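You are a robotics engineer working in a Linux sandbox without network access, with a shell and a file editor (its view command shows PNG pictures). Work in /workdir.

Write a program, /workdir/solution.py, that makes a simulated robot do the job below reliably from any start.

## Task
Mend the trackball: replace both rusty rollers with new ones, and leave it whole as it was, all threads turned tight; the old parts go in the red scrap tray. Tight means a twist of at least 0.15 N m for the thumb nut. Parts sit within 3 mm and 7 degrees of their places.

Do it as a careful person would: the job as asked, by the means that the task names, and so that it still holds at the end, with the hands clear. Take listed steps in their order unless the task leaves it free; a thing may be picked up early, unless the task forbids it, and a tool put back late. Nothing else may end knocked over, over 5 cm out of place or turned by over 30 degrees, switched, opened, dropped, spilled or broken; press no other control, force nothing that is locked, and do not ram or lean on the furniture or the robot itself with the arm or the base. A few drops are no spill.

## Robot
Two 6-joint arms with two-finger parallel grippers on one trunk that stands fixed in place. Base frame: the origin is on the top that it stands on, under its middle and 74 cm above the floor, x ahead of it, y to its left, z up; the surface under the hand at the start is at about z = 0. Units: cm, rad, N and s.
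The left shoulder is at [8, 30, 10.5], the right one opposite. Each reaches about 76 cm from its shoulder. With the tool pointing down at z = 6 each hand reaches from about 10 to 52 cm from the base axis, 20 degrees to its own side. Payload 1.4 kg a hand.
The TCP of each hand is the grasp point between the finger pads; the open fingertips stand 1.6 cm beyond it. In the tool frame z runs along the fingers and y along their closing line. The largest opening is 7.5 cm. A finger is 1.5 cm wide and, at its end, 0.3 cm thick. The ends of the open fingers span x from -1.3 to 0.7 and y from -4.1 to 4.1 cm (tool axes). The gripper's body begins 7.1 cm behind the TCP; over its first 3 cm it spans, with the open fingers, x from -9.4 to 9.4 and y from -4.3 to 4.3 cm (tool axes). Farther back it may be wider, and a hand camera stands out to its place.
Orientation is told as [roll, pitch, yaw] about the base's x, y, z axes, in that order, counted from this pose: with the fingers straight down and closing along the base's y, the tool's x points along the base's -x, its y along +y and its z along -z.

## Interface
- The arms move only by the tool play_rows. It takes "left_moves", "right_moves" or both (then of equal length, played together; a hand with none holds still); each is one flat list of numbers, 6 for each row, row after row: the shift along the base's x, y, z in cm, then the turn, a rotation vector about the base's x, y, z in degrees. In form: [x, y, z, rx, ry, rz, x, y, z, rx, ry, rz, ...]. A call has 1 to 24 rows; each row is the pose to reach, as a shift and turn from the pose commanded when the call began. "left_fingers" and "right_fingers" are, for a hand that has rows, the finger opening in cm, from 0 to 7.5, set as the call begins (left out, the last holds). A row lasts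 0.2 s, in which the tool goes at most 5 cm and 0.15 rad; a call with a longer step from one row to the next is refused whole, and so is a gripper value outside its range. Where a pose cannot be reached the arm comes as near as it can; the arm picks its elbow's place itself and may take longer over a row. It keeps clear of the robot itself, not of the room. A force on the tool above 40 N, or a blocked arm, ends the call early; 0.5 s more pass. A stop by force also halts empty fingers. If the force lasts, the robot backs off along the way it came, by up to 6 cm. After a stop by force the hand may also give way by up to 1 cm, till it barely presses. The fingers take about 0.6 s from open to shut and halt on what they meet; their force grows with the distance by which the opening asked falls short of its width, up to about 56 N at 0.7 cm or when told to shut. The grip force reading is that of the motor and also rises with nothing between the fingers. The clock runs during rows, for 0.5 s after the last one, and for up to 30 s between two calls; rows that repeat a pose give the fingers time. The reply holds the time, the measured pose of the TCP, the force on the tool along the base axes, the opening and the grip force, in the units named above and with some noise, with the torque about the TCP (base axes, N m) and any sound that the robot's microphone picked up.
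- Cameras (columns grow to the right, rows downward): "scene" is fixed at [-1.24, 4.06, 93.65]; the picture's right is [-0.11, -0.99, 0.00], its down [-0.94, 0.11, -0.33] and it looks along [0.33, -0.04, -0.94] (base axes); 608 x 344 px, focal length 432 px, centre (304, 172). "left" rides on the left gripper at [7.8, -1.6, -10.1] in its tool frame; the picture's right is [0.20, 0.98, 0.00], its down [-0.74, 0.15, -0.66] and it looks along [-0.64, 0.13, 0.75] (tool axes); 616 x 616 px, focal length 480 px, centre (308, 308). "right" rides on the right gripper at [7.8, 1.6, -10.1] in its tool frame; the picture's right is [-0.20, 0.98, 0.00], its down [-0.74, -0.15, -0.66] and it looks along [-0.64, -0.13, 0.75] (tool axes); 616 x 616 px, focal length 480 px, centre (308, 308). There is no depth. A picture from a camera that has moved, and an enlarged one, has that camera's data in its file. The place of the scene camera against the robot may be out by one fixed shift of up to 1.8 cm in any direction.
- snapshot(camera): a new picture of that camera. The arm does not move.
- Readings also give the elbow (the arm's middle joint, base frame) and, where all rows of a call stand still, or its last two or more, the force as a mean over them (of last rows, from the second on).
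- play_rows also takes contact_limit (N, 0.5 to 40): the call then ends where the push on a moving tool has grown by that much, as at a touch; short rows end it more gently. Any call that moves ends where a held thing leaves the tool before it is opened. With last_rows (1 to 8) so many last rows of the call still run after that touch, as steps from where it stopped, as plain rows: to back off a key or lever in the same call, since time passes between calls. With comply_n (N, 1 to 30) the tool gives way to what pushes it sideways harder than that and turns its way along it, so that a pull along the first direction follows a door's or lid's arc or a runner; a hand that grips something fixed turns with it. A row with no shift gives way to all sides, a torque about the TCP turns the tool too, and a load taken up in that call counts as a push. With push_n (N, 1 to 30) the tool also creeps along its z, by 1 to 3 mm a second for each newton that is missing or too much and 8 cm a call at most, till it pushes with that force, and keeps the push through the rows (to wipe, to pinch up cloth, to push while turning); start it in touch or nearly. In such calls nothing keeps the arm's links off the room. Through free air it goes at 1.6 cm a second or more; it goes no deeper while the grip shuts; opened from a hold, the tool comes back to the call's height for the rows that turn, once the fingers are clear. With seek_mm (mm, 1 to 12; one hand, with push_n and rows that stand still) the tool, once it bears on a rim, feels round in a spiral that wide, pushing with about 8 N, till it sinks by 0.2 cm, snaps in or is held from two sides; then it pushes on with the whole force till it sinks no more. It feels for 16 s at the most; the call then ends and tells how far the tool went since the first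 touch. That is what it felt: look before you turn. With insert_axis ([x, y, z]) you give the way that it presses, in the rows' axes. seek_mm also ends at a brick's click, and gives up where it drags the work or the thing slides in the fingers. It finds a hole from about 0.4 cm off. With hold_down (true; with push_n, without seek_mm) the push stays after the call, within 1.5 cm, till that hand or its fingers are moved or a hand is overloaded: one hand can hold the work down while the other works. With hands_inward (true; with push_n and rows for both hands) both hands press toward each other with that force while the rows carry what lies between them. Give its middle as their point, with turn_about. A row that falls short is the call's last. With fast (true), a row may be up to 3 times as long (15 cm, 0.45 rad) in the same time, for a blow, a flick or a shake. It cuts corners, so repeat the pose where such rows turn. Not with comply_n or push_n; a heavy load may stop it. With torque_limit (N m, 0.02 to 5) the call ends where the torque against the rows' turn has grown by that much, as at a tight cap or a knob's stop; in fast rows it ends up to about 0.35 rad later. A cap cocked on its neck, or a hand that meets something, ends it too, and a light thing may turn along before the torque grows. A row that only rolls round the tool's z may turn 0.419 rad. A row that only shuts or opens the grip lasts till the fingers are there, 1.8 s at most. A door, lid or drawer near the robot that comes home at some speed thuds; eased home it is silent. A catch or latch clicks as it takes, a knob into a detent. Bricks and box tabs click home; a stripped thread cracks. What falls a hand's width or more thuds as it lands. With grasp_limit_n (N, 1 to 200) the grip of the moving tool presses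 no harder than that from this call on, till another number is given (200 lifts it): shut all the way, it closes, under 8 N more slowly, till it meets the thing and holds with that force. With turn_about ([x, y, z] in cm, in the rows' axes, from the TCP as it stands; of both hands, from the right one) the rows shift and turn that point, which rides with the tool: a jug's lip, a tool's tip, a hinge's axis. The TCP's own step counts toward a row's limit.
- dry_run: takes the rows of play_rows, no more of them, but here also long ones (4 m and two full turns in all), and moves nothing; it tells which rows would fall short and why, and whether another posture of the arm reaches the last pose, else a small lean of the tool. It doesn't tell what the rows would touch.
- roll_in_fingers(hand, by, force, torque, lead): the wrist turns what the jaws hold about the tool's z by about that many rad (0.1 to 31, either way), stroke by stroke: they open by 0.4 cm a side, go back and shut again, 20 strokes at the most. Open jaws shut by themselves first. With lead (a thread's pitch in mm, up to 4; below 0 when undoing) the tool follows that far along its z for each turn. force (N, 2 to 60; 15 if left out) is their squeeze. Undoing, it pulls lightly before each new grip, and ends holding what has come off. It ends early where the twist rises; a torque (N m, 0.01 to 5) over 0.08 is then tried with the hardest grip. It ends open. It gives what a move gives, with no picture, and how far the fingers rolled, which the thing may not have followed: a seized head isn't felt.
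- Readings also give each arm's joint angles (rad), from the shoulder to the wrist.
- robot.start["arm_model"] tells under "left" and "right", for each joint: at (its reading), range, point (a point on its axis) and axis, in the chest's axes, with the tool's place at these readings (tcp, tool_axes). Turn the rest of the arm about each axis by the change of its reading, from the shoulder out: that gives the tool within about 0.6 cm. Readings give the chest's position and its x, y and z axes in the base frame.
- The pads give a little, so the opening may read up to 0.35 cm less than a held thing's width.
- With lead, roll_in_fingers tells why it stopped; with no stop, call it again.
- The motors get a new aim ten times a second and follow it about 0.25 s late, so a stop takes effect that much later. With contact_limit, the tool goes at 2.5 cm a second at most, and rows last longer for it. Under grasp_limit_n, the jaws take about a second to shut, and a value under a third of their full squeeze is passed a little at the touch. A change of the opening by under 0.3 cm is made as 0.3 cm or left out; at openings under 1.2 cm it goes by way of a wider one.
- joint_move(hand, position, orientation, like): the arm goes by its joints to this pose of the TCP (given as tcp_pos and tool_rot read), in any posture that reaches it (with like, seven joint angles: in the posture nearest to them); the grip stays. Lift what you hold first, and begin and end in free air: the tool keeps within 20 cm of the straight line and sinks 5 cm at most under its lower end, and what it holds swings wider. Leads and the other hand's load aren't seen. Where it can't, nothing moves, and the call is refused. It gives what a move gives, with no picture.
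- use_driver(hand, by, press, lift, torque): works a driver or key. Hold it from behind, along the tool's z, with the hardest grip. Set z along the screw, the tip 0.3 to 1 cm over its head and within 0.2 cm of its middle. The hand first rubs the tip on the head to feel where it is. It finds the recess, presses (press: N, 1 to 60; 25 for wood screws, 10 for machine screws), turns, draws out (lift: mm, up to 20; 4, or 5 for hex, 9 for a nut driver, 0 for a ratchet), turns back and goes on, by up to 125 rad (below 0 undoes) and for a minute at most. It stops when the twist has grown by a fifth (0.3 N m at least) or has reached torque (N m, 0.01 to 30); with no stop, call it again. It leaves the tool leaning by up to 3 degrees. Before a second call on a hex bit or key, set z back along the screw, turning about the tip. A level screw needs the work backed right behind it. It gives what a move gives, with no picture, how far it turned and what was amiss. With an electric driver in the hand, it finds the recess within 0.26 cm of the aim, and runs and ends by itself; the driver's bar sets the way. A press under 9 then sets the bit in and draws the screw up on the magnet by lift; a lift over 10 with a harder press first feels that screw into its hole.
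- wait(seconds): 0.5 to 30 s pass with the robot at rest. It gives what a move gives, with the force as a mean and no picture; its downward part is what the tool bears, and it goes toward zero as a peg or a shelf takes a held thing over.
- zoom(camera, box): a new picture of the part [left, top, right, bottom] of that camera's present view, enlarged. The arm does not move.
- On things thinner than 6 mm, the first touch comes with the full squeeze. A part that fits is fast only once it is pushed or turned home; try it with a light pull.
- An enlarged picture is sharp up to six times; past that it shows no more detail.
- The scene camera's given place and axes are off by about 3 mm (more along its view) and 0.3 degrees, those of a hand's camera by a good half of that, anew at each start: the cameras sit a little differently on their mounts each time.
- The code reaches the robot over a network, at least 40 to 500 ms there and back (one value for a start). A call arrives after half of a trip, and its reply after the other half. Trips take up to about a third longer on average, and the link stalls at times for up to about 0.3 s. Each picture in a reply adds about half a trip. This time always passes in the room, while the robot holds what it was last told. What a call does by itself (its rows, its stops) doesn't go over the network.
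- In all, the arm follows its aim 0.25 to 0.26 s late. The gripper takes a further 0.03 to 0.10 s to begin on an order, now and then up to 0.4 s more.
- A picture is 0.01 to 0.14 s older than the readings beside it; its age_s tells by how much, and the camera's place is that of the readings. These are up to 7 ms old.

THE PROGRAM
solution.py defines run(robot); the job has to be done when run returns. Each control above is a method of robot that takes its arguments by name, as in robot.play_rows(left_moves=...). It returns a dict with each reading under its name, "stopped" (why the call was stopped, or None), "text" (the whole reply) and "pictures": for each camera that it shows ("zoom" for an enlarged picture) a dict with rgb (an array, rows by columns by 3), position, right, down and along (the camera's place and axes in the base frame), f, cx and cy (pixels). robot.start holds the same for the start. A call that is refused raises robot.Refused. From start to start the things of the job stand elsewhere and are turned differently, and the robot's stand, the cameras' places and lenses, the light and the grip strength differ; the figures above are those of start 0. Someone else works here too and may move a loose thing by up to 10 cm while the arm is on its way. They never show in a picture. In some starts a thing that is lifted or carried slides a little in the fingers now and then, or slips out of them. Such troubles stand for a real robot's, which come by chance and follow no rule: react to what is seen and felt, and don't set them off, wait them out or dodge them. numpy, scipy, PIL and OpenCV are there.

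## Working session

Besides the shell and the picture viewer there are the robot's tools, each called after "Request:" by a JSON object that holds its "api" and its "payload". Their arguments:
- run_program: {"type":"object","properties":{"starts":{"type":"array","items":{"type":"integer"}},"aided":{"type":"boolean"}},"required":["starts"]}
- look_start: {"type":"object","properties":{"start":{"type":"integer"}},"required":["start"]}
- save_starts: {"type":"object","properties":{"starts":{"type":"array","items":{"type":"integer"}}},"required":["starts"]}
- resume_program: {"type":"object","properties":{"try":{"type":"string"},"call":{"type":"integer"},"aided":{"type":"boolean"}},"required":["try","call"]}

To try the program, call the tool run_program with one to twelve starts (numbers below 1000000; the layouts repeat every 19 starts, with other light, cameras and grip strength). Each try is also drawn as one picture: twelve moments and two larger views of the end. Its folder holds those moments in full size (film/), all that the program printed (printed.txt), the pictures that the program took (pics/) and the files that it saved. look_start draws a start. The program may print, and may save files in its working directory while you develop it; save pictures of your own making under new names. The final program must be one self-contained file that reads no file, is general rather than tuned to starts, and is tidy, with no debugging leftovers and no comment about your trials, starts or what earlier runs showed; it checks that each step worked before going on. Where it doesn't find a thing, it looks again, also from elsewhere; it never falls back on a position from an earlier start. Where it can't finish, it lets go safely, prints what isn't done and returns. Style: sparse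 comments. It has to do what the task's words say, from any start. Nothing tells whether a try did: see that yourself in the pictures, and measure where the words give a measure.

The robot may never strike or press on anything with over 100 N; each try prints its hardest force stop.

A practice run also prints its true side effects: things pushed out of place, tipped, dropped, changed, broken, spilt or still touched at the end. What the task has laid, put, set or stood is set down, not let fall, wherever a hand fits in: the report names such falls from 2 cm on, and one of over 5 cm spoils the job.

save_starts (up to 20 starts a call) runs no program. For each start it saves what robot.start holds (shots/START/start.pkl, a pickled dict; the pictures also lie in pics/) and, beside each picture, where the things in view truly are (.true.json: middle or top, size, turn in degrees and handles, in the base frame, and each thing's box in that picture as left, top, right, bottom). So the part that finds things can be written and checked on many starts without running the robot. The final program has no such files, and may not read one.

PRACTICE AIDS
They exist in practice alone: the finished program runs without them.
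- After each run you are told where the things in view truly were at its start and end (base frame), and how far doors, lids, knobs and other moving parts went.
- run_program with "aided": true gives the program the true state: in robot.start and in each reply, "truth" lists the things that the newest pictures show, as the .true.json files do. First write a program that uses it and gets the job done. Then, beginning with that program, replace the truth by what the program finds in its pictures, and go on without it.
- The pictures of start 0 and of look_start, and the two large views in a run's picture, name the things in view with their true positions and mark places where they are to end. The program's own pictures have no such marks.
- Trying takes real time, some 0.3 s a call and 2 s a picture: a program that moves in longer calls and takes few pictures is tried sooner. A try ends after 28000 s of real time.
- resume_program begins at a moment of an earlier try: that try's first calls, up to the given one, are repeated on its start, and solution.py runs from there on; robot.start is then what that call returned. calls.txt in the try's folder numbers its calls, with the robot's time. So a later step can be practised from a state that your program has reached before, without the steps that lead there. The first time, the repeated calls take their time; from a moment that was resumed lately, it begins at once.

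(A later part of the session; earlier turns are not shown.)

```bash
cd /workdir && cat src/a_geom.py src/b_models.py
```

```text
import cv2
import numpy as np
from scipy.spatial.transform import Rotation

inv, norm, rad = np.linalg.inv, np.linalg.norm, np.radians
X, Y, Z = np.eye(3)
DOWN = np.diag([-1.0, 1.0, -1.0])
HERE = np.eye(4)
HANDS = ("left", "right")


class Mishap(Exception):
    """A step went wrong; it may be tried again."""


# ---------------------------------------------------------------- geometry

def turn(w):
    return cv2.Rodrigues(np.asarray(w, float))[0]


def rotvec(R):
    return Rotation.from_matrix(R[:3, :3]).as_rotvec()


def frame(p=(0, 0, 0), R=np.eye(3)):
    M = np.eye(4)
    M[:3, :3], M[:3, 3] = R, p
    return M


def flat(x, y, z=0.0, yaw=0.0):
    return frame((x, y, z), turn(Z * yaw))


def spun(axis, degrees):
    return frame(R=turn(axis * rad(degrees)))


def apply(M, P):
    return np.asarray(P, float) @ M[:3, :3].T + M[:3, 3]


def nudge(M, d):
    """M shifted by d[:3] and turned by d[3:] about its own origin, in the outer axes."""
    return frame(M[:3, 3] + d[:3], turn(d[3:]) @ M[:3, :3])


def raised(M, height):
    return frame(M[:3, 3] + Z * height, M[:3, :3])


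def gap(A, B):
    return np.r_[A[:3, 3] - B[:3, 3], rotvec(A[:3, :3] @ B[:3, :3].T)]


def unit(v):
    return v / (norm(v, axis=-1, keepdims=True) + 1e-12)


def heading(v):
    return np.arctan2(v[1], v[0])


def wrap(a, period=2 * np.pi):
    return (a + period / 2) % period - period / 2


# ---------------------------------------------------------------- shapes

def segment(a, b, step):
    a, b = np.asarray(a, float), np.asarray(b, float)
    n = max(2, int(norm(b - a) / step))
    return np.c_[a + np.outer((np.arange(n) + 0.5) / n, b - a), np.tile(unit(b - a), (n, 1))]


def circle(centre, radius, axis, step):
    u = unit(np.cross(axis, np.eye(3)[np.argmin(np.abs(axis))]))
    v = np.cross(axis, u)
    a = np.linspace(0, 2 * np.pi, max(16, int(2 * np.pi * radius / step)), endpoint=False)[:, None]
    return np.c_[centre + radius * (np.cos(a) * u + np.sin(a) * v), np.cos(a) * v - np.sin(a) * u]


def rectangle(x, y, z, step, corner=0.0):
    return np.vstack([segment((corner - x, s * y, z), (x - corner, s * y, z), step) for s in (-1, 1)]
                     + [segment((s * x, corner - y, z), (s * x, y - corner, z), step) for s in (-1, 1)])


class Solid:
    """A box, cylinder or sphere along the axes: `curved` lists the axes across which it is round."""

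    def __init__(self, centre, half, curved=(), step=None):
        self.centre, self.half = np.array(centre, float), np.array(half, float)
        self.curved, self.step = list(curved), step
        self.straight = [k for k in range(3) if k not in curved]

    def edges(self, eye):
        c, h, step = self.centre, self.half, self.step
        if not self.curved:
            out = []
            for k in range(3):
                along, u, v = np.roll(np.diag(h), -k, 0)
                out += [segment(c + i * u + j * v - along, c + i * u + j * v + along, step)
                        for i in (-1, 1) for j in (-1, 1)]
            return out
        r = h[self.curved[0]]
        to_eye = eye - c
        to_eye[self.straight] = 0
        s = min(r / norm(to_eye), 1.0)
        middle, reach = c + unit(to_eye) * r * s, r * np.sqrt(1 - s * s)
        if not self.straight:
            return [circle(middle, reach, unit(to_eye), step)]
        axis = np.eye(3)[self.straight[0]]
        end, side = axis * h, np.cross(axis, unit(to_eye)) * reach
        return ([circle(c + i * end, r, axis, step) for i in (-1, 1)]
                + [segment(middle + i * side - end, middle + i * side + end, step) for i in (-1, 1)])

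    def hides(self, eye, P):
        half = self.half - 0.012
        o, d = (eye - self.centre) / half, (P - eye) / half
        first, last = np.zeros(len(P)), np.ones(len(P))
        for k in self.straight:
            t = (np.array([[-1], [1]]) - o[k]) / np.where(d[:, k] == 0, 1e-12, d[:, k])
            first, last = np.maximum(first, t.min(0)), np.minimum(last, t.max(0))
        if self.curved:
            o, d = o[self.curved], d[:, self.curved]
            a, b = (d * d).sum(1) + 1e-12, d @ o
            root = np.sqrt(np.maximum(b * b - a * (o @ o - 1), 0))
            first, last = np.maximum(first, (-b - root) / a), np.minimum(last, (-b + root) / a)
        return first < last

    def distance(self, P):
        d = np.abs(P - self.centre)
        out = (d - self.half)[:, self.straight]
        if self.curved:
            out = np.c_[out, norm(d[:, self.curved], axis=1) - self.half[self.curved[0]]]
        return norm(np.maximum(out, 0), axis=1) + np.minimum(out.max(1), 0)

    def skin(self):
        U = np.stack(np.meshgrid(*[np.linspace(-1, 1, 3 + int(1.4 * h)) for h in self.half]), -1).reshape(-1, 3)
        U = U[np.abs(U).max(1) == 1]
        U[:, self.curved] = unit(U[:, self.curved])
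        return self.centre + U * self.half


def box(x, y, z, step=None):
    span = np.array([x, y, z], float)
    return Solid(span.mean(1), np.abs(span[:, 1] - span[:, 0]) / 2, (), step)


def peg(x, y, z, radius, step=None):
    return Solid((x, y, np.mean(z)), (radius, radius, (z[1] - z[0]) / 2), (0, 1), step)


def rod(x, radius, step=None):
    return Solid((np.mean(x), 0, 0), ((x[1] - x[0]) / 2, radius, radius), (1, 2), step)


def walls(x, y, z, thick):
    return ([box((-x, x), (s * y, s * (y - thick)), z) for s in (-1, 1)]
            + [box((s * x, s * (x - thick)), (-y, y), z) for s in (-1, 1)])


class Shape:
    """Solids (those with a step show their edges) and further edges, as points with tangents."""

    def __init__(self, solids, lines=()):
        self.solids, self.lines = list(solids), list(lines)
        self.skin = np.vstack([np.zeros((0, 3))] + [s.skin() for s in self.solids])
        P = np.vstack([self.skin] + [E[:, :3] for E in self.lines])
        self.bounds = box(*zip(P.min(0) - 0.1, P.max(0) + 0.1))

    def hides(self, eye, P):
        hidden = self.bounds.hides(eye, P)
        if hidden.any():
            Q = P[hidden]
            hidden[hidden] = np.any([np.zeros(len(Q), bool)] + [s.hides(eye, Q) for s in self.solids], axis=0)
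        return hidden

    def edges(self, eye):
        E = np.vstack(self.lines + [e for s in self.solids if s.step for e in s.edges(eye)])
        return E[~self.hides(eye, E[:, :3])]

    def distance(self, P):
        d = self.bounds.distance(P)
        near = d < 3
        if near.any():
            d[near] = np.min([s.distance(P[near]) for s in self.solids], axis=0)
        return d


class Group:
    """Shapes, each with its pose."""

    def __init__(self, items):
        self.items = [(shape, M, inv(M)) for shape, M in items]

    def hides(self, eye, P):
        hidden = np.zeros(len(P), bool)
        for shape, _, back in self.items:
            hidden |= shape.hides(apply(back, eye), apply(back, P))
        return hidden

    def edges(self, eye):
        out = []
        for shape, M, back in self.items:
            E = shape.edges(apply(back, eye))
            out.append(np.c_[apply(M, E[:, :3]), E[:, 3:] @ M[:3, :3].T])
        E = np.vstack(out)
        return E[~self.hides(eye, E[:, :3])]

    def distance(self, P):
        return np.min([shape.distance(apply(back, P)) for shape, _, back in self.items], axis=0)


# ---------------------------------------------------------------- the hand

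TIP = 1.48


def pointing(yaw, lean=0.0, towards=None):
    """Fingers down with the camera facing along yaw, then their tips leant towards a heading."""
    towards = yaw if towards is None else towards
    return turn(lean * np.array([np.sin(towards), -np.cos(towards), 0])) @ turn(Z * yaw) @ DOWN


def facing(M):
    return heading(M[:3, 1]) - np.pi / 2


def finger_points(width, side):
    """Corners of one finger: along its outer edge on the camera's side, then along its pad's far edge."""
    P = np.array([(0.66, 0.267, 1.38), (0.685, 0.708, -1.21), (0.675, 1.644, -3.42),
                  (-0.89, -0.039, 1.18), (-4.36, 0.134, -2.92), (0.5, -0.039, TIP), (-0.65, -0.039, TIP),
                  (0.664, 0.02, TIP), (0.664, 0.15, TIP)])
    return (P + (0, width / 2, 0)) * (1, side, 1)


def fingers(width):
    return Shape([], [segment(P[a], P[b], step) for P in (finger_points(width, s) for s in (-1, 1))
                      for a, b, step in ((0, 1, 0.2), (1, 2, 0.2), (3, 4, 0.2), (5, 6, 0.18), (7, 8, 0.04))])


def hand_points(*widths):
    P = [(x, y, z) for x in (-9.4, -4.7, 0, 4.7, 9.4) for y in (-4.5, 0, 4.5) for z in (-7.1, -12)]
    for z in (TIP, 1.1, 0.6, 0, -0.7, -1.5, -2.4, -3.4, -5):
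        far, thick = max(-0.65 - 0.84 * (TIP - z), -5.5), np.interp(z, (-5, -3.4, -1.2, TIP), (2.3, 1.65, 0.7, 0.27))
        for x in np.linspace(far, 0.68, 5):
            P += [(x, s * (w / 2 + np.interp(x, (far, 0), (0.25, thick))), z) for s in (-1, 1) for w in widths]
    return np.array(P)


LINK = Solid((0, 0, 0), [4.5] * 3, (0, 1, 2))
HAND = Shape([box((-9.4, 9.4), (-5, 5), (-26, -7)), box((-5.5, 1), (-5.5, 5.5), (-7, TIP))])


# ---------------------------------------------------------------- the parts, in the trackball's frame

BOARD_Z, FLOOR_Z, LID_Z, HALF, TRAY_FLOOR = 1.4, 2.0, 6.3, 6.4, 0.3
BOARD_HALF = np.array([15.0, 37.0])
STUDS = [flat(-5, 5, LID_Z), flat(5, -5, LID_Z)]
SEATS = [flat(3.35, 0, 3.6, np.pi / 2), flat(0, 3.35, 3.6)]
BALL_SEAT, BALL_REST = flat(0, 0, 4.92), flat(9, 14, 4.66)
THREAD, LEAD = 0.56, 0.1 / (2 * np.pi)
TIGHT = (0.42, 0.3)  # N m as read, at once or over a long turn: 0.15, the joints' friction and a margin


def bearings(foot):
    solids = []
    for s, stop in ((1, -0.12), (-1, -0.5)):
        x = (1.2 * s, 1.7 * s)
        solids += [box(x, (-1.08, 1.08), (-foot, -0.82), 0.3), box((1.77 * s, 2.06 * s), (-0.6, 0.6), (-foot, stop), 0.3)]
        solids += [box(x, (0.85 * t, 1.08 * t), (-0.82, -0.17), 0.3) for t in (-1, 1)]
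    return Shape(solids)


BOARD = Shape([box((-15, 15), (-37, 37), (0, BOARD_Z), 0.8)])
BLOCKS = Shape([box(*((6.43 * s, 7.55 * s), (-1.79, 1.79))[::k], (BOARD_Z, 2.37), 0.4) for s in (-1, 1) for k in (-1, 1)])
RING = Shape([peg(9, 14, (BOARD_Z, 2.22), 1.89, 0.3)], [circle((9, 14, 2.22), 1.49, Z, 0.3)])
BASE = Shape(walls(HALF, HALF, (BOARD_Z, 4), 0.4)
             + [peg(*M[:2, 3], z, r, 0.2) for M in STUDS for z, r in (((FLOOR_Z, 5.97), 0.67), ((5.97, 6.83), 0.29))],
             [rectangle(h, h, z, 0.35) for h, z in ((HALF, 4), (6, 4), (6, FLOOR_Z), (HALF, BOARD_Z))])
CRADLES = [(bearings(1.8), flat(x, y, 3.2, np.pi / 2)) for x, y in ((-2.5, -19), (-10, -19), (-1.5, 32.5), (-9, 32.5))]
AROUND = [(shape, HERE) for shape in (BOARD, BLOCKS, RING)] + CRADLES
INSIDE = [(bearings(1.6), M) for M in SEATS]
IDLER = (Shape([rod((-0.75, 0.75), 0.7)]), flat(-2.37, -2.37, 3.6, -np.pi / 4))
LEAFLET = (Shape([box((0, 1), (-25, 25), (0, 33))]), frame((15, 0, 0), turn(Y * 0.61)))
WALL = (Shape([box((-50, 50), (-60, -52), (0, 70))]), HERE)
TRUNK = Shape([peg(0, 0, (0, 70), 4.5)] + [box((-4, 11), (20 * s, 40 * s), (0, 2)) for s in (-1, 1)]
              + [peg(6, 30 * s, (0, 14), 6) for s in (-1, 1)])


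def ground(P):
    return np.where(np.all(np.abs(np.asarray(P)[..., :2]) < BOARD_HALF, -1), BOARD_Z, 0.0)


class Part:
    """A kind of thing: how it looks, how it lies, and how it may be held.

    paints: points of each colour; the first colour, at `key`, is what a search starts from.
    holds: (cost, the tool's pose on it); spins: turns that leave it the same; loose: axes it is seen to turn about.
    rise: how far it is lifted straight up; stops: heights at which it is lined up on its way into a seat.
    """

    def __init__(self, name, shape, paints, key, rest, yaws, loose, grain,
                 holds=(), spins=(HERE,), width=0.0, opening=0.0, force=30, rise=2.5, seats=(), stops=(), length=0.0):
        self.name, self.shape, self.key, self.rest, self.grain = name, shape, np.array(key, float), rest, grain
        self.paints = {colour: np.array(P, float)[:, :3] for colour, P in paints.items()}
        self.yaws, self.loose, self.spins = rad(np.array(yaws, float)), np.array(loose, float), spins
        self.holds = [(cost, inv(M)) for cost, M in holds]
        self.width, self.opening, self.force, self.rise = width, opening, force, rise
        self.seats, self.stops, self.length = seats, stops, length

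    def lying(self, x, y, yaw=0.0, z=None):
        return flat(x, y, ground((x, y)) if z is None else z, yaw) @ self.rest

    def propped(self, pose, height):
        """A level pose and, where the part's far end is over another level, the pose tipped onto that."""
        ends = apply(pose, [self.key, self.key + self.length * X])
        step = np.diff(height(ends))[0]
        if not 0.5 < abs(step) < 2:
            return [pose]
        return [pose, pose @ frame(self.key, turn(-Y * step / self.length)) @ frame(-self.key)]

    def off(self, pose, place):
        """How far a pose lies from a place, and by what angle that can be seen."""
        turned = [np.arccos(np.clip(pose[:3, k] @ place[:3, k], -1, 1)) for k in range(3) if np.delete(self.loose, k).all()]
        return norm(pose[:3, 3] - place[:3, 3]), max(turned, default=0.0)

    def slack(self, pose, shift, turns, axes=np.eye(3)):
        """Likely errors along and about the given axes, less the turns that can't be seen."""
        seen = pose[:3, :3] @ np.diag(self.loose) @ pose[:3, :3].T
        out = np.zeros((6, 6))
        out[:3, :3], out[3:, 3:] = axes * shift, seen @ (axes * turns)
        return out


def grip_at(point, pitch, yaw=0, pad=(0, 0, 0)):
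    return frame(point, pointing(rad(yaw), rad(pitch))) @ frame(-np.array(pad))


def roller(name, colour):
    shape = Shape([rod((-1.2, 1.2), 0.7, 0.15), rod((1.2, 1.7), 0.8, 0.15), rod((-1.7, -1.2), 0.8, 0.15),
                   rod((-2.9, -1.7), 0.3, 0.15), rod((-3.1, -2.9), 1.3, 0.15)])
    paints = {"black": np.vstack([circle(X * x, 0.62, X, 1) for x in (-3.1, -2.9)]),
              colour: np.vstack([circle(X * x, 0.7, X, 1) for x in (-0.9, -0.5, 0.5, 0.9)])}
    holds = [(abs(pitch - 10) / 15 + yaw / 180, grip_at((0, 0, 0), pitch, yaw, (-0.25, 0, TIP - 0.6)))
             for yaw in (0, 180) for pitch in (10, 5, 15, 0, 20, 26, -8)]
    return Part(name, shape, paints, (-3, 0, 0), frame((0, 0, 0.98), turn(Y * 0.107)), range(0, 360, 15), (0, 1, 1), 0.4,
                holds, [spun(X, a) for a in range(-32, 33, 4)], width=1.32, opening=2.8,
                seats=SEATS, stops=(1.0, 0.5, 0.2), length=4.5)


NEW, RUSTY = roller("new roller", "grey"), roller("rusty roller", "orange")
NUT = Part("thumb nut", Shape([peg(0, 0, (0.32, 1.2), 1.228, 0.15), peg(0, 0, (0, 0.32), 0.68, 0.15)],
                              [circle((0, 0, z), 0.32, Z, 0.15) for z in (0, 1.2)]),
           {"black": circle((0, 0, 1.2), 0.8, Z, 1)}, (0, 0, 1.1), HERE, [0], (1, 1, 0), 0.3,
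           [(pitch / 15, grip_at((0, 0, 1.75), pitch, 0, (-0.2, 0, 0))) for pitch in range(0, 22, 3)],
           [spun(Z, a) for a in range(0, 360, 15)], width=2.27, opening=3.7, seats=STUDS, stops=(0.7, 0.25))
BALL = Part("ball", Shape([Solid((0, 0, 0), [2.86] * 3, (0, 1, 2), 0.25)]),
            {"orange": np.vstack([circle(Z * z, r, Z, 1) for z, r in ((2.7, 0.95), (2.05, 2.0))])},
            (0, 0, 0), flat(0, 0, 2.86), [0], (0, 0, 0), 0.6,
            [(pitch / 15, grip_at((0, 0, 0), pitch, 0, (-0.1, 0, TIP - 0.52 + 0.008 * pitch))) for pitch in range(0, 25, 4)],
            [spun(Z, a) for a in range(0, 360, 15)], width=5.62, opening=7.0, rise=3.5,
            seats=(BALL_SEAT, BALL_REST), stops=(0.9,))
COVER = Part("cover", Shape([box((-HALF, HALF), (-HALF, HALF), (4, LID_Z), 0.35)]
                            + [box((-0.8 * s, 3.15 * s), (4.25 * s, 5.15 * s), (LID_Z, 7.3), 0.25) for s in (-1, 1)],
                            [circle((0, 0, LID_Z), 2.75, Z, 0.3)] + [circle(M[:3, 3], 0.37, Z, 0.15) for M in STUDS]),
             {"pale": circle((0, 0, LID_Z), 3.7, Z, 1)}, (0, 3.6, LID_Z), flat(0, 0, -4), range(-90, 90, 10), (1, 1, 1), 0.8,
             [(abs(pitch - 6) / 15, grip_at((x * s, 4.7 * s, 7.98), pitch, yaw + 90 - 90 * s))
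              for s in (1, -1) for x, yaw in ((0.2, 0), (1.0, 180)) for pitch in range(0, 25, 3)],
             width=0.9, opening=2.4, force=200, rise=5.0, seats=(HERE,), stops=(3.2, 1.4, 1.1, 0.6))
TRAY = Part("scrap tray", Shape(walls(7.3, 4.85, (0, 2.48), 0.15),
                                [rectangle(x, y, z, 0.3, 0.9) for x, y, z in ((7.5, 5, 2.48), (7.23, 4.74, 2.48), (7.3, 4.85, 0))]),
            {"red": rectangle(6, 3.7, 2.5, 1.5)}, (0, 0, 1.5), HERE, range(0, 180, 10), (1, 1, 1), 0.8)
WHOLE = Part("trackball", Group(AROUND + [(BASE, HERE), (COVER.shape, HERE), (BALL.shape, BALL_SEAT)]
                                + [(NUT.shape, M) for M in STUDS]),
             {"orange": apply(BALL_SEAT, BALL.paints["orange"]), "grey": COVER.paints["pale"],
              "black": np.vstack([apply(M, NUT.paints["black"]) for M in STUDS])},
             (0, 0, 7), HERE, range(-45, 46, 5), (1, 1, 1), 0.8)
```

```bash
cd /workdir && cat src/c_view.py; cat harness.py exp.py show.py lg.py
```

```text
# ---------------------------------------------------------------- fitting shapes to pictures

def sample(image, uv):
    uv = np.asarray(uv, np.float32)
    return cv2.remap(image, uv[..., 0], uv[..., 1], cv2.INTER_LINEAR, borderMode=cv2.BORDER_REPLICATE)


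class View:
    """A picture, its camera's pose, and the part of it that the fingers leave free."""

    def __init__(self, picture):
        self.rgb, self.f = picture["rgb"], picture["f"]
        self.middle = np.array([picture["cx"], picture["cy"]]) - 0.5
        u, _, v = np.linalg.svd(np.c_[picture["right"], picture["down"], picture["along"]])
        self.pose = frame(picture["position"], u @ v)
        self.size = np.array(self.rgb.shape[1::-1])
        self.free = np.ones(self.rgb.shape[:2], np.uint8)
        self.screens, self.maps, self.masks = Group([]), {}, {}
        self.tone = cv2.GaussianBlur(np.sqrt(self.rgb.astype(np.float32) + 6), (0, 0), 0.9)

    def pixels(self, Q):
        return Q[..., :2] / np.maximum(Q[..., 2:], 0.5) * self.f + self.middle

    def project(self, P):
        return self.pixels(apply(inv(self.pose), P))

    def on_plane(self, uv, z):
        uv = np.asarray(uv, float)
        ray = np.concatenate([(uv - self.middle) / self.f, np.ones_like(uv[..., :1])], -1) @ self.pose[:3, :3].T
        return self.pose[:3, 3] + ray * ((z - self.pose[2, 3]) / np.minimum(ray[..., 2:], -1e-3))

    def shows(self, uv, margin=3):
        inside = np.all((uv >= margin) & (uv < self.size - 1 - margin), -1)
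        i = np.clip(np.rint(uv), 0, self.size - 1).astype(int)
        return inside & (self.free[i[..., 1], i[..., 0]] > 0)

    def sees(self, P):
        seen = self.shows(self.project(P))
        seen[seen] = ~self.screens.hides(self.pose[:3, 3], P[seen])
        return seen

    def block(self, points, margin=7):
        hull = cv2.convexHull(np.rint(self.project(points)).astype(np.int32))
        cv2.fillConvexPoly(self.free, hull, 0)
        cv2.polylines(self.free, [hull], True, 0, margin)

    def edges(self, shape, M):
        """The shape's edge points that can be seen when it stands at M, in its own frame."""
        E = shape.edges(apply(inv(M), self.pose[:3, 3]))
        return E[self.sees(apply(M, E[:, :3]))]

    def mask(self, colour):
        """Where the picture has a colour; tint and brightness are judged against the blue board."""
        if not self.masks:
            r, g, b = np.moveaxis(2 * np.log(self.tone), 2, 0)
            r, b = r - g, b - g
            blue = (r < -0.06) & (r > -0.33) & (b > 0.01) & (b < 0.28) & (g > 4.2) & (self.free > 0)
            uv = np.argwhere(blue[::4, ::4])[:, ::-1] * 4
            u, v = uv[ground(self.on_plane(uv, BOARD_Z)) > 0].T
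            r0, b0, g0 = (np.median(c[v, u]) for c in (r, b, g)) if len(u) > 300 else (-0.17, 0.11, np.percentile(g, 70))
            plain = (np.abs(r) < 0.36) & (np.abs(b) < 0.36)
            dark = np.full(g.shape, g0 - 0.6)
            for tinted in (r > 0.76, r < -0.36):  # the tray and the table lend black things their colour
                dark[tinted] = np.median(np.r_[g[tinted], g0]) - 0.5
            self.masks = {"black": (np.abs(b) < 0.3) & (cv2.erode(g, np.ones((3, 3))) < dark),
                          "grey": plain & (g > g0 - 1.1),
                          "pale": plain & (r - b > r0 - b0 + 0.17) & (g > g0 - 0.9),
                          "orange": (r > 0.36) & (b < -0.22 * r - 0.15), "red": (r > 0.6) & (b > -0.22 * r - 0.1),
                          "bare": (np.hypot(r - r0, b - b0) < 0.11) & (g > g0 - 1.0) | (r < -0.4)}
        return self.masks[colour]

    def share(self, colour, P, unseen=0.5):
        """The share of the points (last but one axis) that show in a colour."""
        uv = self.project(P)
        i = np.clip(np.rint(uv), 0, self.size - 1).astype(int)
        return np.where(self.shows(uv), self.mask(colour)[i[..., 1], i[..., 0]], unseen).mean(-1)

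    def normals(self, E, M):
        uv = self.project(apply(M, E[:, :3]))
        t = unit(self.project(apply(M, E[:, :3] + 0.01 * E[:, 3:6])) - uv)
        return uv, t[:, ::-1] * (1, -1)

    def edge_maps(self, spread):
        """Edge strength from 0 to 255 for each of 12 directions, spread over so many pixels."""
        if not self.maps:
            gx, gy = (cv2.Sobel(self.tone, cv2.CV_32F, *k, scale=1 / 8) for k in ((1, 0), (0, 1)))
            xx, xy, yy = (gx * gx).sum(2), (gx * gy).sum(2), (gy * gy).sum(2)
            self.maps[0] = []
            for a in np.arange(12) * np.pi / 12:
                c, s = np.float32(np.cos(a)), np.float32(np.sin(a))
                across = np.maximum(c * c * xx + 2 * c * s * xy + s * s * yy, 0)
                e = np.maximum(np.sqrt(across) - 2 * np.sqrt(np.maximum(xx + yy - across, 0)) - 0.04, 0)
                self.maps[0].append((255 * e / (e + 0.2)).astype(np.uint8) * self.free)
        if spread not in self.maps:
            disc = cv2.getStructuringElement(cv2.MORPH_RECT, (2 * (spread // 2) + 1,) * 2)
            self.maps[spread] = np.array([cv2.blur(cv2.dilate(m, disc), disc.shape) for m in self.maps[0]])
        return self.maps[spread]

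    def scores(self, E, poses, spread):
        """How well the edge points E lie on the picture's edges, for each of many poses."""
        C = inv(self.pose) @ poses
        Q = E[:, :3] @ C[:, :3, :3].transpose(0, 2, 1) + C[:, None, :3, 3]
        uv = self.pixels(Q)
        t = self.pixels(Q + 0.01 * E[:, 3:6] @ C[:, :3, :3].transpose(0, 2, 1)) - uv
        way = np.rint(np.arctan2(-t[..., 0], t[..., 1]) * 12 / np.pi).astype(int) % 12
        i = np.clip(np.rint(uv), 0, self.size - 1).astype(int)
        return np.where(self.shows(uv), self.edge_maps(spread)[way, i[..., 1], i[..., 0]] / 255, 0.15).mean(1)

    def offsets(self, uv, n, reach):
        """For each point, how far along n the best edge lies, and its strength from 0 to 1."""
        d = np.arange(-reach - 1, reach + 1.01, 0.5)
        line = uv[:, None] + n[:, None] * d[:, None]
        t = (n[:, ::-1] * (1, -1))[:, None]
        colour = sum(sample(self.tone, line + k * t) for k in (-1.5, 0, 1.5)) / 3
        g = norm(colour[:, 2:] - colour[:, :-2], axis=2)
        mid, d = g[:, 1:-1], d[2:-2]
        peak = (mid >= g[:, :-2]) & (mid > g[:, 2:])
        strength = np.maximum(mid - 0.05, 0) / (mid + 0.15) * peak
        k = np.argmax(strength * np.exp(-0.5 * (d / (0.7 * reach)) ** 2), 1)
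        rows = np.arange(len(uv))
        a, b, c = g[rows, k], g[rows, k + 1], g[rows, k + 2]
        return d[k] + 0.25 * np.clip((a - c) / np.minimum(a - 2 * b + c, -1e-6), -1, 1), strength[rows, k]


class Fit:
    """A shape's pose near a guess. The columns of `slack` are its likely errors: shifts and turns."""

    def __init__(self, views, shape, guess, slack):
        self.views, self.shape, self.guess = views, shape, guess
        self.slack = np.diag(slack) if np.ndim(slack) == 1 else slack
        self.u, self.quality = np.zeros(self.slack.shape[1]), 0.0

    @property
    def pose(self):
        return nudge(self.guess, self.slack @ self.u)

    def poses(self, U):
        D = U @ self.slack.T
        out = np.tile(self.guess, (len(U), 1, 1))
        out[:, :3, :3] = Rotation.from_rotvec(D[:, 3:]).as_matrix() @ self.guess[:3, :3]
        out[:, :3, 3] += D[:, :3]
        return out

    def rows(self, view, E):
        """Pixels and normals of the edge points, and how they move along these with each column."""
        uv, n = view.normals(E, self.pose)
        moved = self.poses(self.u + 1e-3 * np.eye(len(self.u)))
        return uv, n, np.array([((view.project(apply(M, E[:, :3])) - uv) * n).sum(1) for M in moved]).T * 1e3

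    def search(self, tries=4):
        """Annealed random search, then a fine fit from several of its best ends."""
        rng, count, size = np.random.default_rng(0), 1500, len(self.u)
        edges = [view.edges(self.shape, self.guess) for view in self.views]
        edges = [(v, E[::len(E) // 150 + 1]) for v, E in zip(self.views, edges) if len(E) > 8]
        if not edges:
            return self.refine()
        J = np.vstack([self.rows(v, E)[2] for v, E in edges])
        H = J.T @ J / len(J)
        U = rng.standard_normal((2 * count, size))
        U[0] = 0
        for spread in [s for s in (24, 16, 12, 8, 6) if s < 1.2 * np.sqrt(np.trace(H))] + [4, 2]:
            step = np.linalg.cholesky(inv(H * size / (0.6 * spread) ** 2 + 4 * np.eye(size)))
            for _ in range(2):
                score = np.mean([v.scores(E, self.poses(U), spread) for v, E in edges], 0) - 0.003 * (U * U).sum(1)
                best = self.distinct(U[np.argsort(-score)[:300]], H, 0.4 * spread, 40)
                U = np.vstack([best, np.repeat(best, count // len(best), 0)])
                U[len(best):] += rng.standard_normal((len(U) - len(best), size)) @ step.T
        ends = []
        for self.u in list(self.distinct(best, H, 3.0, tries)) + [np.zeros(size)]:
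            self.refine((4, 3, 2))
            ends.append((self.quality - 0.003 * self.u @ self.u, self.u))
        self.u = max(ends, key=lambda e: e[0])[1]
        return self.refine((2, 2))

    @staticmethod
    def distinct(U, H, apart, count):
        kept = []
        while len(U) and len(kept) < count:
            kept.append(U[0])
            U = U[np.einsum("ij,jk,ik->i", U - U[0], H, U - U[0]) > apart ** 2]
        return np.array(kept)

    def refine(self, reaches=(8, 6, 4, 3, 2, 2)):
        self.quality, self.count, self.covariance = 0.0, 0, self.slack @ self.slack.T
        for reach in reaches:
            J, d, w = [], [], []
            for view in self.views:
                E = view.edges(self.shape, self.pose)
                if len(E):
                    uv, n, moves = self.rows(view, E)
                    offset, strength = view.offsets(uv, n, reach)
                    J.append(moves), d.append(offset), w.append(strength)
            if sum(map(len, d)) < 10:
                self.quality = 0.0
                break
            J, d, w = np.vstack(J), np.concatenate(d), np.concatenate(w)
            du = np.zeros(len(self.u))
            for width in (reach, 0.6 * reach, 0.4 * reach, 0.4 * reach):
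                # neighbouring points err together, so each counts for little
                k = 0.2 * w / (1 + ((d - J @ du) / width) ** 2) ** 2
                A = J.T @ (J * k[:, None]) + np.eye(len(du))
                du = np.linalg.solve(A, J.T @ (k * d) - self.u)
            self.u = self.u + du
            self.quality, self.count = np.mean(w * np.exp(-0.5 * ((d - J @ du) / 1.2) ** 2)), len(d)
            self.covariance = self.slack @ inv(A) @ self.slack.T
        return self


def painted(view, part, pose):
    """How well the worst of a part's colours agrees with the view."""
    shares = []
    for colour, P in part.paints.items():
        P = apply(pose, P[~part.shape.hides(apply(inv(pose), view.pose[:3, 3]), P)])
        P = P[view.sees(P)]
        if len(P) > 2:
            shares.append(view.share(colour, P))
    return min(shares, default=0.0)


def match(view, part, guess, slack, least=0.4, sure=0.66, wide=True):
    """A fit of the part near a guess, if its edges agree with the view and, unless they are sure, its colours."""
    fit = Fit([view], part.shape, guess, slack)
    fit = fit.search() if wide else fit.refine((5, 4, 3, 2, 2))
    fit.share = fit.count / len(part.shape.edges(apply(inv(fit.pose), view.pose[:3, 3])))
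    if fit.quality > least and fit.share > 0.25 and (fit.quality > sure or painted(view, part, fit.pose) > 0.6):
        return fit


def hunches(view, part, height, allowed, most=5):
    """Likely poses of a part anywhere in a view, the best first."""
    eye, uv = view.pose[:3, 3], np.argwhere((view.mask(next(iter(part.paints))) & (view.free > 0))[::2, ::2])[:, ::-1] * 2
    lift = apply(part.rest, part.key)[2]
    P = view.on_plane(uv, lift + BOARD_Z)
    P = view.on_plane(uv, lift + height(P)[:, None])
    P = P[allowed(P)]
    P = P[np.unique(np.rint(P[:, :2] / part.grain), axis=0, return_index=True)[1]]
    blocks, found = np.unique(P[:, :2] // max(8, norm(eye) / 5), axis=0, return_inverse=True)[1].ravel(), []
    for Q in (P[blocks == k] for k in np.unique(blocks)):
        spread = int(np.clip(0.6 * part.grain * view.f / norm(Q[0] - eye) + 1, 1, 8)) * 2
        for yaw in part.yaws:
            poses = np.tile(flat(0, 0, 0, yaw) @ part.rest, (len(Q), 1, 1))
            poses[:, :3, 3] = Q - poses[0, :3, :3] @ part.key
            own = apply(inv(poses.mean(0)), eye)
            colour = np.ones(len(Q))
            for name, points in part.paints.items():
                points = points[~part.shape.hides(own, points)]
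                if len(points):
                    colour *= view.share(name, points @ poses[0, :3, :3].T + poses[:, None, :3, 3])
            if colour.max() > 0.4:
                E, poses, colour = part.shape.edges(own), poses[colour > 0.4], colour[colour > 0.4]
                score = view.scores(E[::len(E) // 90 + 1], poses, spread) * np.sqrt(colour)
                found += [(score[k], poses[k]) for k in np.argsort(-score)[:2] if score[k] > 0.25]
    kept = []
    for _, M in sorted(found, key=lambda f: -f[0]):
        if len(kept) < most and all(norm(gap(M, N) * (1, 1, 1, 3, 3, 3)) > 4 * part.grain for N in kept):
            kept.append(M)
    return kept


def detect(view, part, height, allowed):
    """Fits of the part anywhere in a view."""
    fits = [match(view, part, M, part.slack(M, (0.6, 0.6, 0.6), np.array([0.4, 0.4, 0.35]) / (1 + 5 * part.grain)))
            for level in hunches(view, part, height, allowed) for M in part.propped(level, height)]
    return [fit for fit in fits if fit]
import pickle, numpy as np, cv2, os, sys, time, io, functools
import job, dv
np.set_printoptions(precision=2,suppress=True,linewidth=170)
class Rec:
    """Wraps the robot: counts calls, keeps replies."""
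    def __init__(s,robot,n=0):
        s.r=robot; s.start=robot.start; s.Refused=robot.Refused; s.n=n; s.log=[]; s.t=0
    def __getattr__(s,name):
        f=getattr(s.r,name)
        def call(**kw):
            s.n+=1
            r=f(**kw); s.t=r.get('time',s.t)
            s.log.append((s.n,name,kw,{k:v for k,v in r.items() if k!='pictures'}))
            ex=[l for l in r['text'].split('\n') if not l.startswith(('left_','right_','chest','time','stops so far')) and 'allow a turn' not in l]
            if name not in('snapshot','zoom') and (ex or r['stopped']): say('!!',name,r['stopped'],' | '.join(ex)[:300])
            return r
        return call
REC=[None]; LOG=[None]
def say(*a):
    if LOG[0] is None: LOG[0]=open('trace.txt','a',buffering=1)
    print('#%d'%(REC[0].n if REC[0] else 0),*a,file=LOG[0])
def named():
    out={}
    for k,v in vars(job).items():
        if isinstance(v,job.Part): out[k]=v; out[k+'.shape']=v.shape
        elif isinstance(v,job.Shape): out[k]=v
    for k in ('CRADLES','INSIDE'):
        for i,x in enumerate(getattr(job,k)): out['%s%d'%(k,i)]=x[0]
    out['IDLER0']=job.IDLER[0]
    return out
class P(pickle.Pickler):
    def persistent_id(s,o):
        if isinstance(o,Rec): return 'robot'
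        if isinstance(o,(job.Part,job.Shape)):
            for k,v in named().items():
                if v is o: return k
class U(pickle.Unpickler):
    def persistent_load(s,k): return REC[0] if k=='robot' else named()[k]
def dump(o,path): P(open(path,'wb')).dump(o)
def load(path): return U(open(path,'rb')).load()
SEQ=[0]
def keep(tag,**things):
    def strip(v):
        if isinstance(v,job.View):
            return dict(view=1,png=cv2.imencode('.png',v.rgb)[1],f=v.f,middle=v.middle,pose=v.pose.copy(),free=cv2.imencode('.png',v.free)[1],screens=[(s,M) for s,M,_ in v.screens.items])
        if isinstance(v,(list,tuple)): return [strip(x) for x in v]
        return v
    dump({k:strip(v) for k,v in things.items()},'k%04d_%s.pkl'%(REC[0].n,tag))
def unstrip(v):
    if isinstance(v,dict) and 'png' in v:
        P=v['pose']; w=job.View(dict(rgb=cv2.imdecode(v['png'],-1),f=v['f'],cx=v['middle'][0]+.5,cy=v['middle'][1]+.5,position=P[:3,3],right=P[:3,0],down=P[:3,1],along=P[:3,2]))
        w.free=cv2.imdecode(v['free'],-1); w.screens=job.Group(v['screens']); return w
    if isinstance(v,list): return [unstrip(x) for x in v]
    return v
def fetch(path): return {k:unstrip(v) for k,v in load(path).items()}
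def checkpoint(name,state):
    dump((REC[0].n,state),'cp_%s.pkl'%name); say('CHECKPOINT',name,'t=%.0f'%REC[0].t)
def restore(path,robot):
    REC[0]=Rec(robot); n,state=load(path); REC[0].n=n; [t.__dict__.setdefault('tried',[]) for t in state[1].things]; return state
D=np.r_[1,1,1,57.3,57.3,57.3]
def fmt(v): return '['+' '.join('%.2f'%x if i<3 else '%.1f'%x for i,x in enumerate(v))+']'
def where(M): return '(%.2f %.2f %.2f y%.0f)'%(*M[:3,3],np.degrees(job.heading(M[:3,0])))
def tool(M): return '(%.2f %.2f %.2f y%.0f l%.0f)'%(*M[:3,3],np.degrees(job.wrap(job.facing(M))),np.degrees(np.arccos(min(1,-M[2,2]))))
def ft(a): return 'F%s T%s w%.2f g%.0f'%(a.reply[a.hand+'_wrist_force'],a.reply[a.hand+'_ft_torque'],a.width,a.reply[a.hand+'_gripper_force'])
LAST={}
def hook(cls,name):
    def deco(g):
        f=getattr(cls,name)
        @functools.wraps(f)
        def w(*a,**k): return g(f,*a,**k)
        setattr(cls,name,w)
    return deco
def instrument():
    J,A=job.Job,job.Arm
    @hook(A,'sight')
    def _(f,a,view,shape,*r):
        t=a.tool; o=f(a,view,shape,*r); LAST['sight']=(LAST.get('sight','')+' ar ' if r[0] else 'case ')+('%.2f/%d'%(o.quality,o.count)+fmt(job.gap(a.tool,t)*D) if o else '-'); LAST['view']=view; return o
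    @hook(A,'settle')
    def _(f,a,goal,*r):
        n=REC[0].n; e0=job.gap(goal,a.tool); o=f(a,goal,*r); say('   settle z%.2f'%goal[2,3],fmt(e0[:3]),'->',fmt(o*D),'n%d'%(REC[0].n-n),ft(a)); return o
    @hook(A,'grip')
    def _(f,a,*r):
        o=f(a,*r); say('   grip',r,tool(a.tool),ft(a)); return o
    @hook(J,'travel')
    def _(f,j,*r):
        t=REC[0].t; f(j,*r); say('  travel',j.arm.hand,tool(j.arm.tool),'%.1fs'%(REC[0].t-t))
    @hook(J,'peer')
    def _(f,j,*r,**k):
        v=f(j,*r,**k); say('  peer',r,LAST.get('sight') if v else None)
        if v: keep('peer',view=v,items=j.case()+job.AROUND)
        return v
    @hook(J,'spot')
    def _(f,j,view,t):
        t0=time.process_time(); o=f(j,view,t); say('  spot',t.part.name,o and ('%.2f/%.2f'%(o.quality,o.share),where(o.pose)),'%.1fs'%(time.process_time()-t0))
        SEQ[0]+=1; keep('spot%03d'%SEQ[0],view=view,items=[(t.part.shape,o.pose)] if o else []); return o
    @hook(job,'detect')
    def _(f,view,part,*r):
        o=f(view,part,*r)
        if part is job.WHOLE:
            say('  board',[('%.2f/%.2f'%(x.quality,x.share),fmt(job.gap(x.pose,job.HERE)*D)) for x in o]); keep('board',view=view,items=[(job.Group([(job.BASE,job.HERE),(job.COVER.shape,job.HERE)]),x.pose) for x in o[:1]])
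        return o
    @hook(J,'scene_views')
    def _(f,j):
        t0=time.process_time(); o=f(j); P=job.View(j.robot.start['pictures']['scene']).pose
        say('  scene shift',fmt(job.gap(o[0].pose,j.arm.stand@P)*D),'origin in base',job.inv(j.arm.stand)[:3,3],'by scene',(P@job.inv(o[0].pose))[:3,3],'%.1fs'%(time.process_time()-t0)); return o
    @hook(J,'locate')
    def _(f,j,t,*r):
        M=t.pose; o=None
        try: o=f(j,t,*r); return o
        finally:
            say('  locate',t.part.name,o and '%.2f/%.2f'%(o.quality,o.share),o and fmt(job.gap(o.pose,M)*D),where(t.pose),'seated'*t.seated,LAST['sight'])
            keep('locate',view=LAST['view'],items=[(t.part.shape,o.pose if o else M)]+j.case(t)+job.AROUND)
    @hook(J,'check_load')
    def _(f,j,*r,**k):
        H=j.held; o=None; t=j.load
        try: o=f(j,*r,**k); return o
        finally:
            say('  load',t.part.name,o and '%.2f/%.2f'%(o.quality,o.share),fmt(job.gap(j.held,H)*D),where(t.pose),'w%.2f'%j.arm.width,LAST['sight'])
            keep('load',view=LAST['view'],items=[(t.part.shape,t.pose)]+j.case(t)+job.AROUND)
    @hook(J,'gauge')
    def _(f,j,t):
        z=t.pose[2,3]-job.LID_Z; o=None
        try: o=f(j,t); return o
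        finally:
            say('  gauge %.3f ->'%z,o and '%.3f'%o,LAST['sight']); keep('gauge',view=LAST['view'],items=[(t.part.shape,t.pose)]+j.case(t)+job.AROUND)
    @hook(J,'wind')
    def _(f,j,nut,held,end,*r,**k):
        o=f(j,nut,held,end,*r,**k)
        if (r or k) and k.get('opening',0)<3: say('   wind %.2f'%o,fmt(job.gap(j.arm.tool@held,nut.pose@job.flat(0,0,0,end))*D),ft(j.arm))
        return o
    @hook(J,'stud_from_hand')
    def _(f,j,nut):
        o=f(j,nut); say('   stud',o,tool(j.arm.tool),ft(j.arm)); return o
    @hook(J,'twist_home')
    def _(f,j,*r):
        n=len(REC[0].log); o=f(j,*r); say('   twist_home',o,[l[3][j.arm.hand+'_ft_torque'][2] for l in REC[0].log[n:]],tool(j.arm.tool),ft(j.arm)); return o
    @hook(J,'recover')
    def _(f,j,**k):
        say('RECOVER',k); f(j,**k)
    def pr(*a): say('MISHAP',*a); print('#%d'%REC[0].n,*a)
    job.print=pr
def drive(robot,resume=None,until=None,after=None):
    instrument(); t0=time.time()
    if isinstance(resume,list):
        def when(p):
            d,c=p.split('/'); return [float(l.split('t=')[1]) for l in open('/workdir/runs/%s/trace.txt'%d) if 'CHECKPOINT '+c[3:-4]+' ' in l][0]
        resume=min(resume,key=lambda p:abs(when(p)-robot.start['time'])); print(resume)
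    if resume: k0,j=restore('/workdir/runs/'+resume,robot)
    else: REC[0]=Rec(robot); j=job.Job(REC[0]); k0=0
    try:
        for k,(name,step,*things) in enumerate(j.steps()):
            if k<k0: continue
            checkpoint('%02d'%k,(k,j))
            if k==until: break
            say('STEP',k,name)
            if not j.attempt(step,*things): print('GAVE UP',name); say('GAVE UP'); break
        else: checkpoint('%02d'%(k+1),(k+1,j))
        if after: after(j)
        elif until is None: j.attempt(j.stand_clear)
    except Exception:
        import traceback; print(traceback.format_exc()[-300:]); say(traceback.format_exc())
    print('end step',k,'calls',REC[0].n,'sim %.0f wall %.0f cpu %.0f'%(REC[0].t,time.time()-t0,time.process_time()))
    pickle.dump(REC[0].log,open('log.pkl','wb'))
from harness import *
from job import *
def survey(j):
    say('FOUND',[(t.part.name,apply(inv(j.arm.stand),t.pose[:3,3])) for t in j.new+[j.tray]])
    for t in j.new+[j.tray]:
        j.attempt(lambda:(j.hunt(t),j.inspect(t)))
    print([np.round(apply(inv(j.arms[0].stand),t.pose[:3,3]),1).tolist() for t in j.new+[j.tray]])

def dropper(plans):
    """plans: part name -> fraction of the way at which it is let fall (once)."""
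    orig=Arm.follow; trav=Job.travel; st={'on':None}
    def travel(j,*r):
        if j.load and j.load.part.name in plans and not st.get('done'):
            st['on']=plans[j.load.part.name]
        try: trav(j,*r)
        finally: st['on']=None
    def follow(a,path,learn=True,**o):
        if st['on'] is None: return orig(a,path,learn,**o)
        P=np.array([a.true(q)[0][:3,3] for q in path]); s=np.r_[0,np.cumsum(norm(np.diff(P[:,:2],axis=0),axis=1))]
        if s[-1]<5: return orig(a,path,learn,**o)
        k=int(np.searchsorted(s,st['on']*s[-1])); st['on']=None; st['done']=True
        orig(a,path[:k],False); w=a.width
        say('DROP at',tool(a.tool))
        a.send([a.aim+(path[k]-path[k-1])*0.5*(i+1) for i in range(3)],w+0.7)
        a.send([a.aim]*4,0)
        return False
    Arm.follow=follow; Job.travel=travel
def droptest(robot,cases):
    def when(p):
        d,c=p.split('/'); return [float(l.split('t=')[1]) for l in open('/workdir/runs/%s/trace.txt'%d) if 'CHECKPOINT '+c[3:-4]+' ' in l][0]
    p=min(cases,key=lambda p:abs(when(p)-robot.start['time']))
    dropper(cases[p][0]); drive(robot,resume=p,until=cases[p][1])
def overtwist(j):
    nut=j.nuts[1]; held,low,high=j.reach_nut(nut,0.2); j.wind_back(nut,held,high); j.arm.grip(0); out=[]
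    for yaw in np.arange(high-0.08,high-2,-0.08):
        j.wind(nut,held,yaw); out.append(j.arm.reply[j.arm.hand+'_ft_torque'][2])
    print(out,j.arm.reply['text'][-200:]); j.arm.grip(0); j.arm.grip(3.7); j.draw_back(); j.rest()
def nutdrop(robot):
    rng=np.random.default_rng(int(abs(robot.start['left_tcp_pos'][0]*1e3+robot.start['right_tcp_pos'][2]*1e5)))
    f=rng.uniform(0.15,0.9); dropper({'thumb nut':f})
    def after(j):
        r=robot.snapshot(camera=j.arm.hand); r2=robot.snapshot(camera='scene')
        print('f %.2f'%f,{(tuple(t['centre']),t['tilt']) for t in r['truth']+r2['truth'] if t['name']=='thumb nut'},where(j.nuts[1].pose),j.nuts[1].lost)
    drive(robot,until=7,after=after)
from harness import *
import glob
# show.py run n1 n2 ... [w=..] [crop=l,t,r,b]
run=glob.glob('/workdir/runs/'+sys.argv[1]+'*')[0]; o=dict(a.split('=') for a in sys.argv[2:] if '=' in a); ims=[]
for n in [a for a in sys.argv[2:] if '=' not in a]:
  for f in sorted(glob.glob(run+'/k%04d_*.pkl'%int(n)))[:1]:
    d=fetch(f); v=d['view']; items=[tuple(i) for i in d['items']]
    v.screens=job.Group([])
    if 'raw' in o: items=[]
    elif len(items)>1: items=[items[0],(job.Group(items[1:]),job.HERE)]
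    im=dv.overlay(v,items,2,tuple(map(int,o['crop'].split(','))) if 'crop' in o else (0,0,616,480),rad=float(o.get('rad',1.2)))
    ims.append(dv.label(cv2.resize(im,None,fx=int(o.get('w',500))/im.shape[1],fy=int(o.get('w',500))/im.shape[1],interpolation=cv2.INTER_AREA),os.path.basename(f)[1:-4]))
dv.save('/workdir/v/a.png',dv.tile(ims,min(len(ims),int(o.get('c',3)))))
import sys,glob,pickle,numpy as np
np.set_printoptions(precision=2,suppress=True,linewidth=190)
L=pickle.load(open(glob.glob('/workdir/runs/'+sys.argv[1]+'*/log.pkl')[0],'rb'))
for n,name,kw,r in L:
    if int(sys.argv[2])<=n<=int(sys.argv[3]) and name=='play_rows':
        h='left' if 'left_moves' in kw else 'right'; m=np.reshape(kw[h+'_moves'],(-1,6))
        print(n,h[0],len(m),m[-1],'->',r[h+'_tcp_pos'],np.round(np.array(r[h+'_joint angles'])[[0,1,3,4,5,6]]*1000).astype(int),r[h+'_wrist_force'],r[h+'_ft_torque'][2],r[h+'_width'])
```

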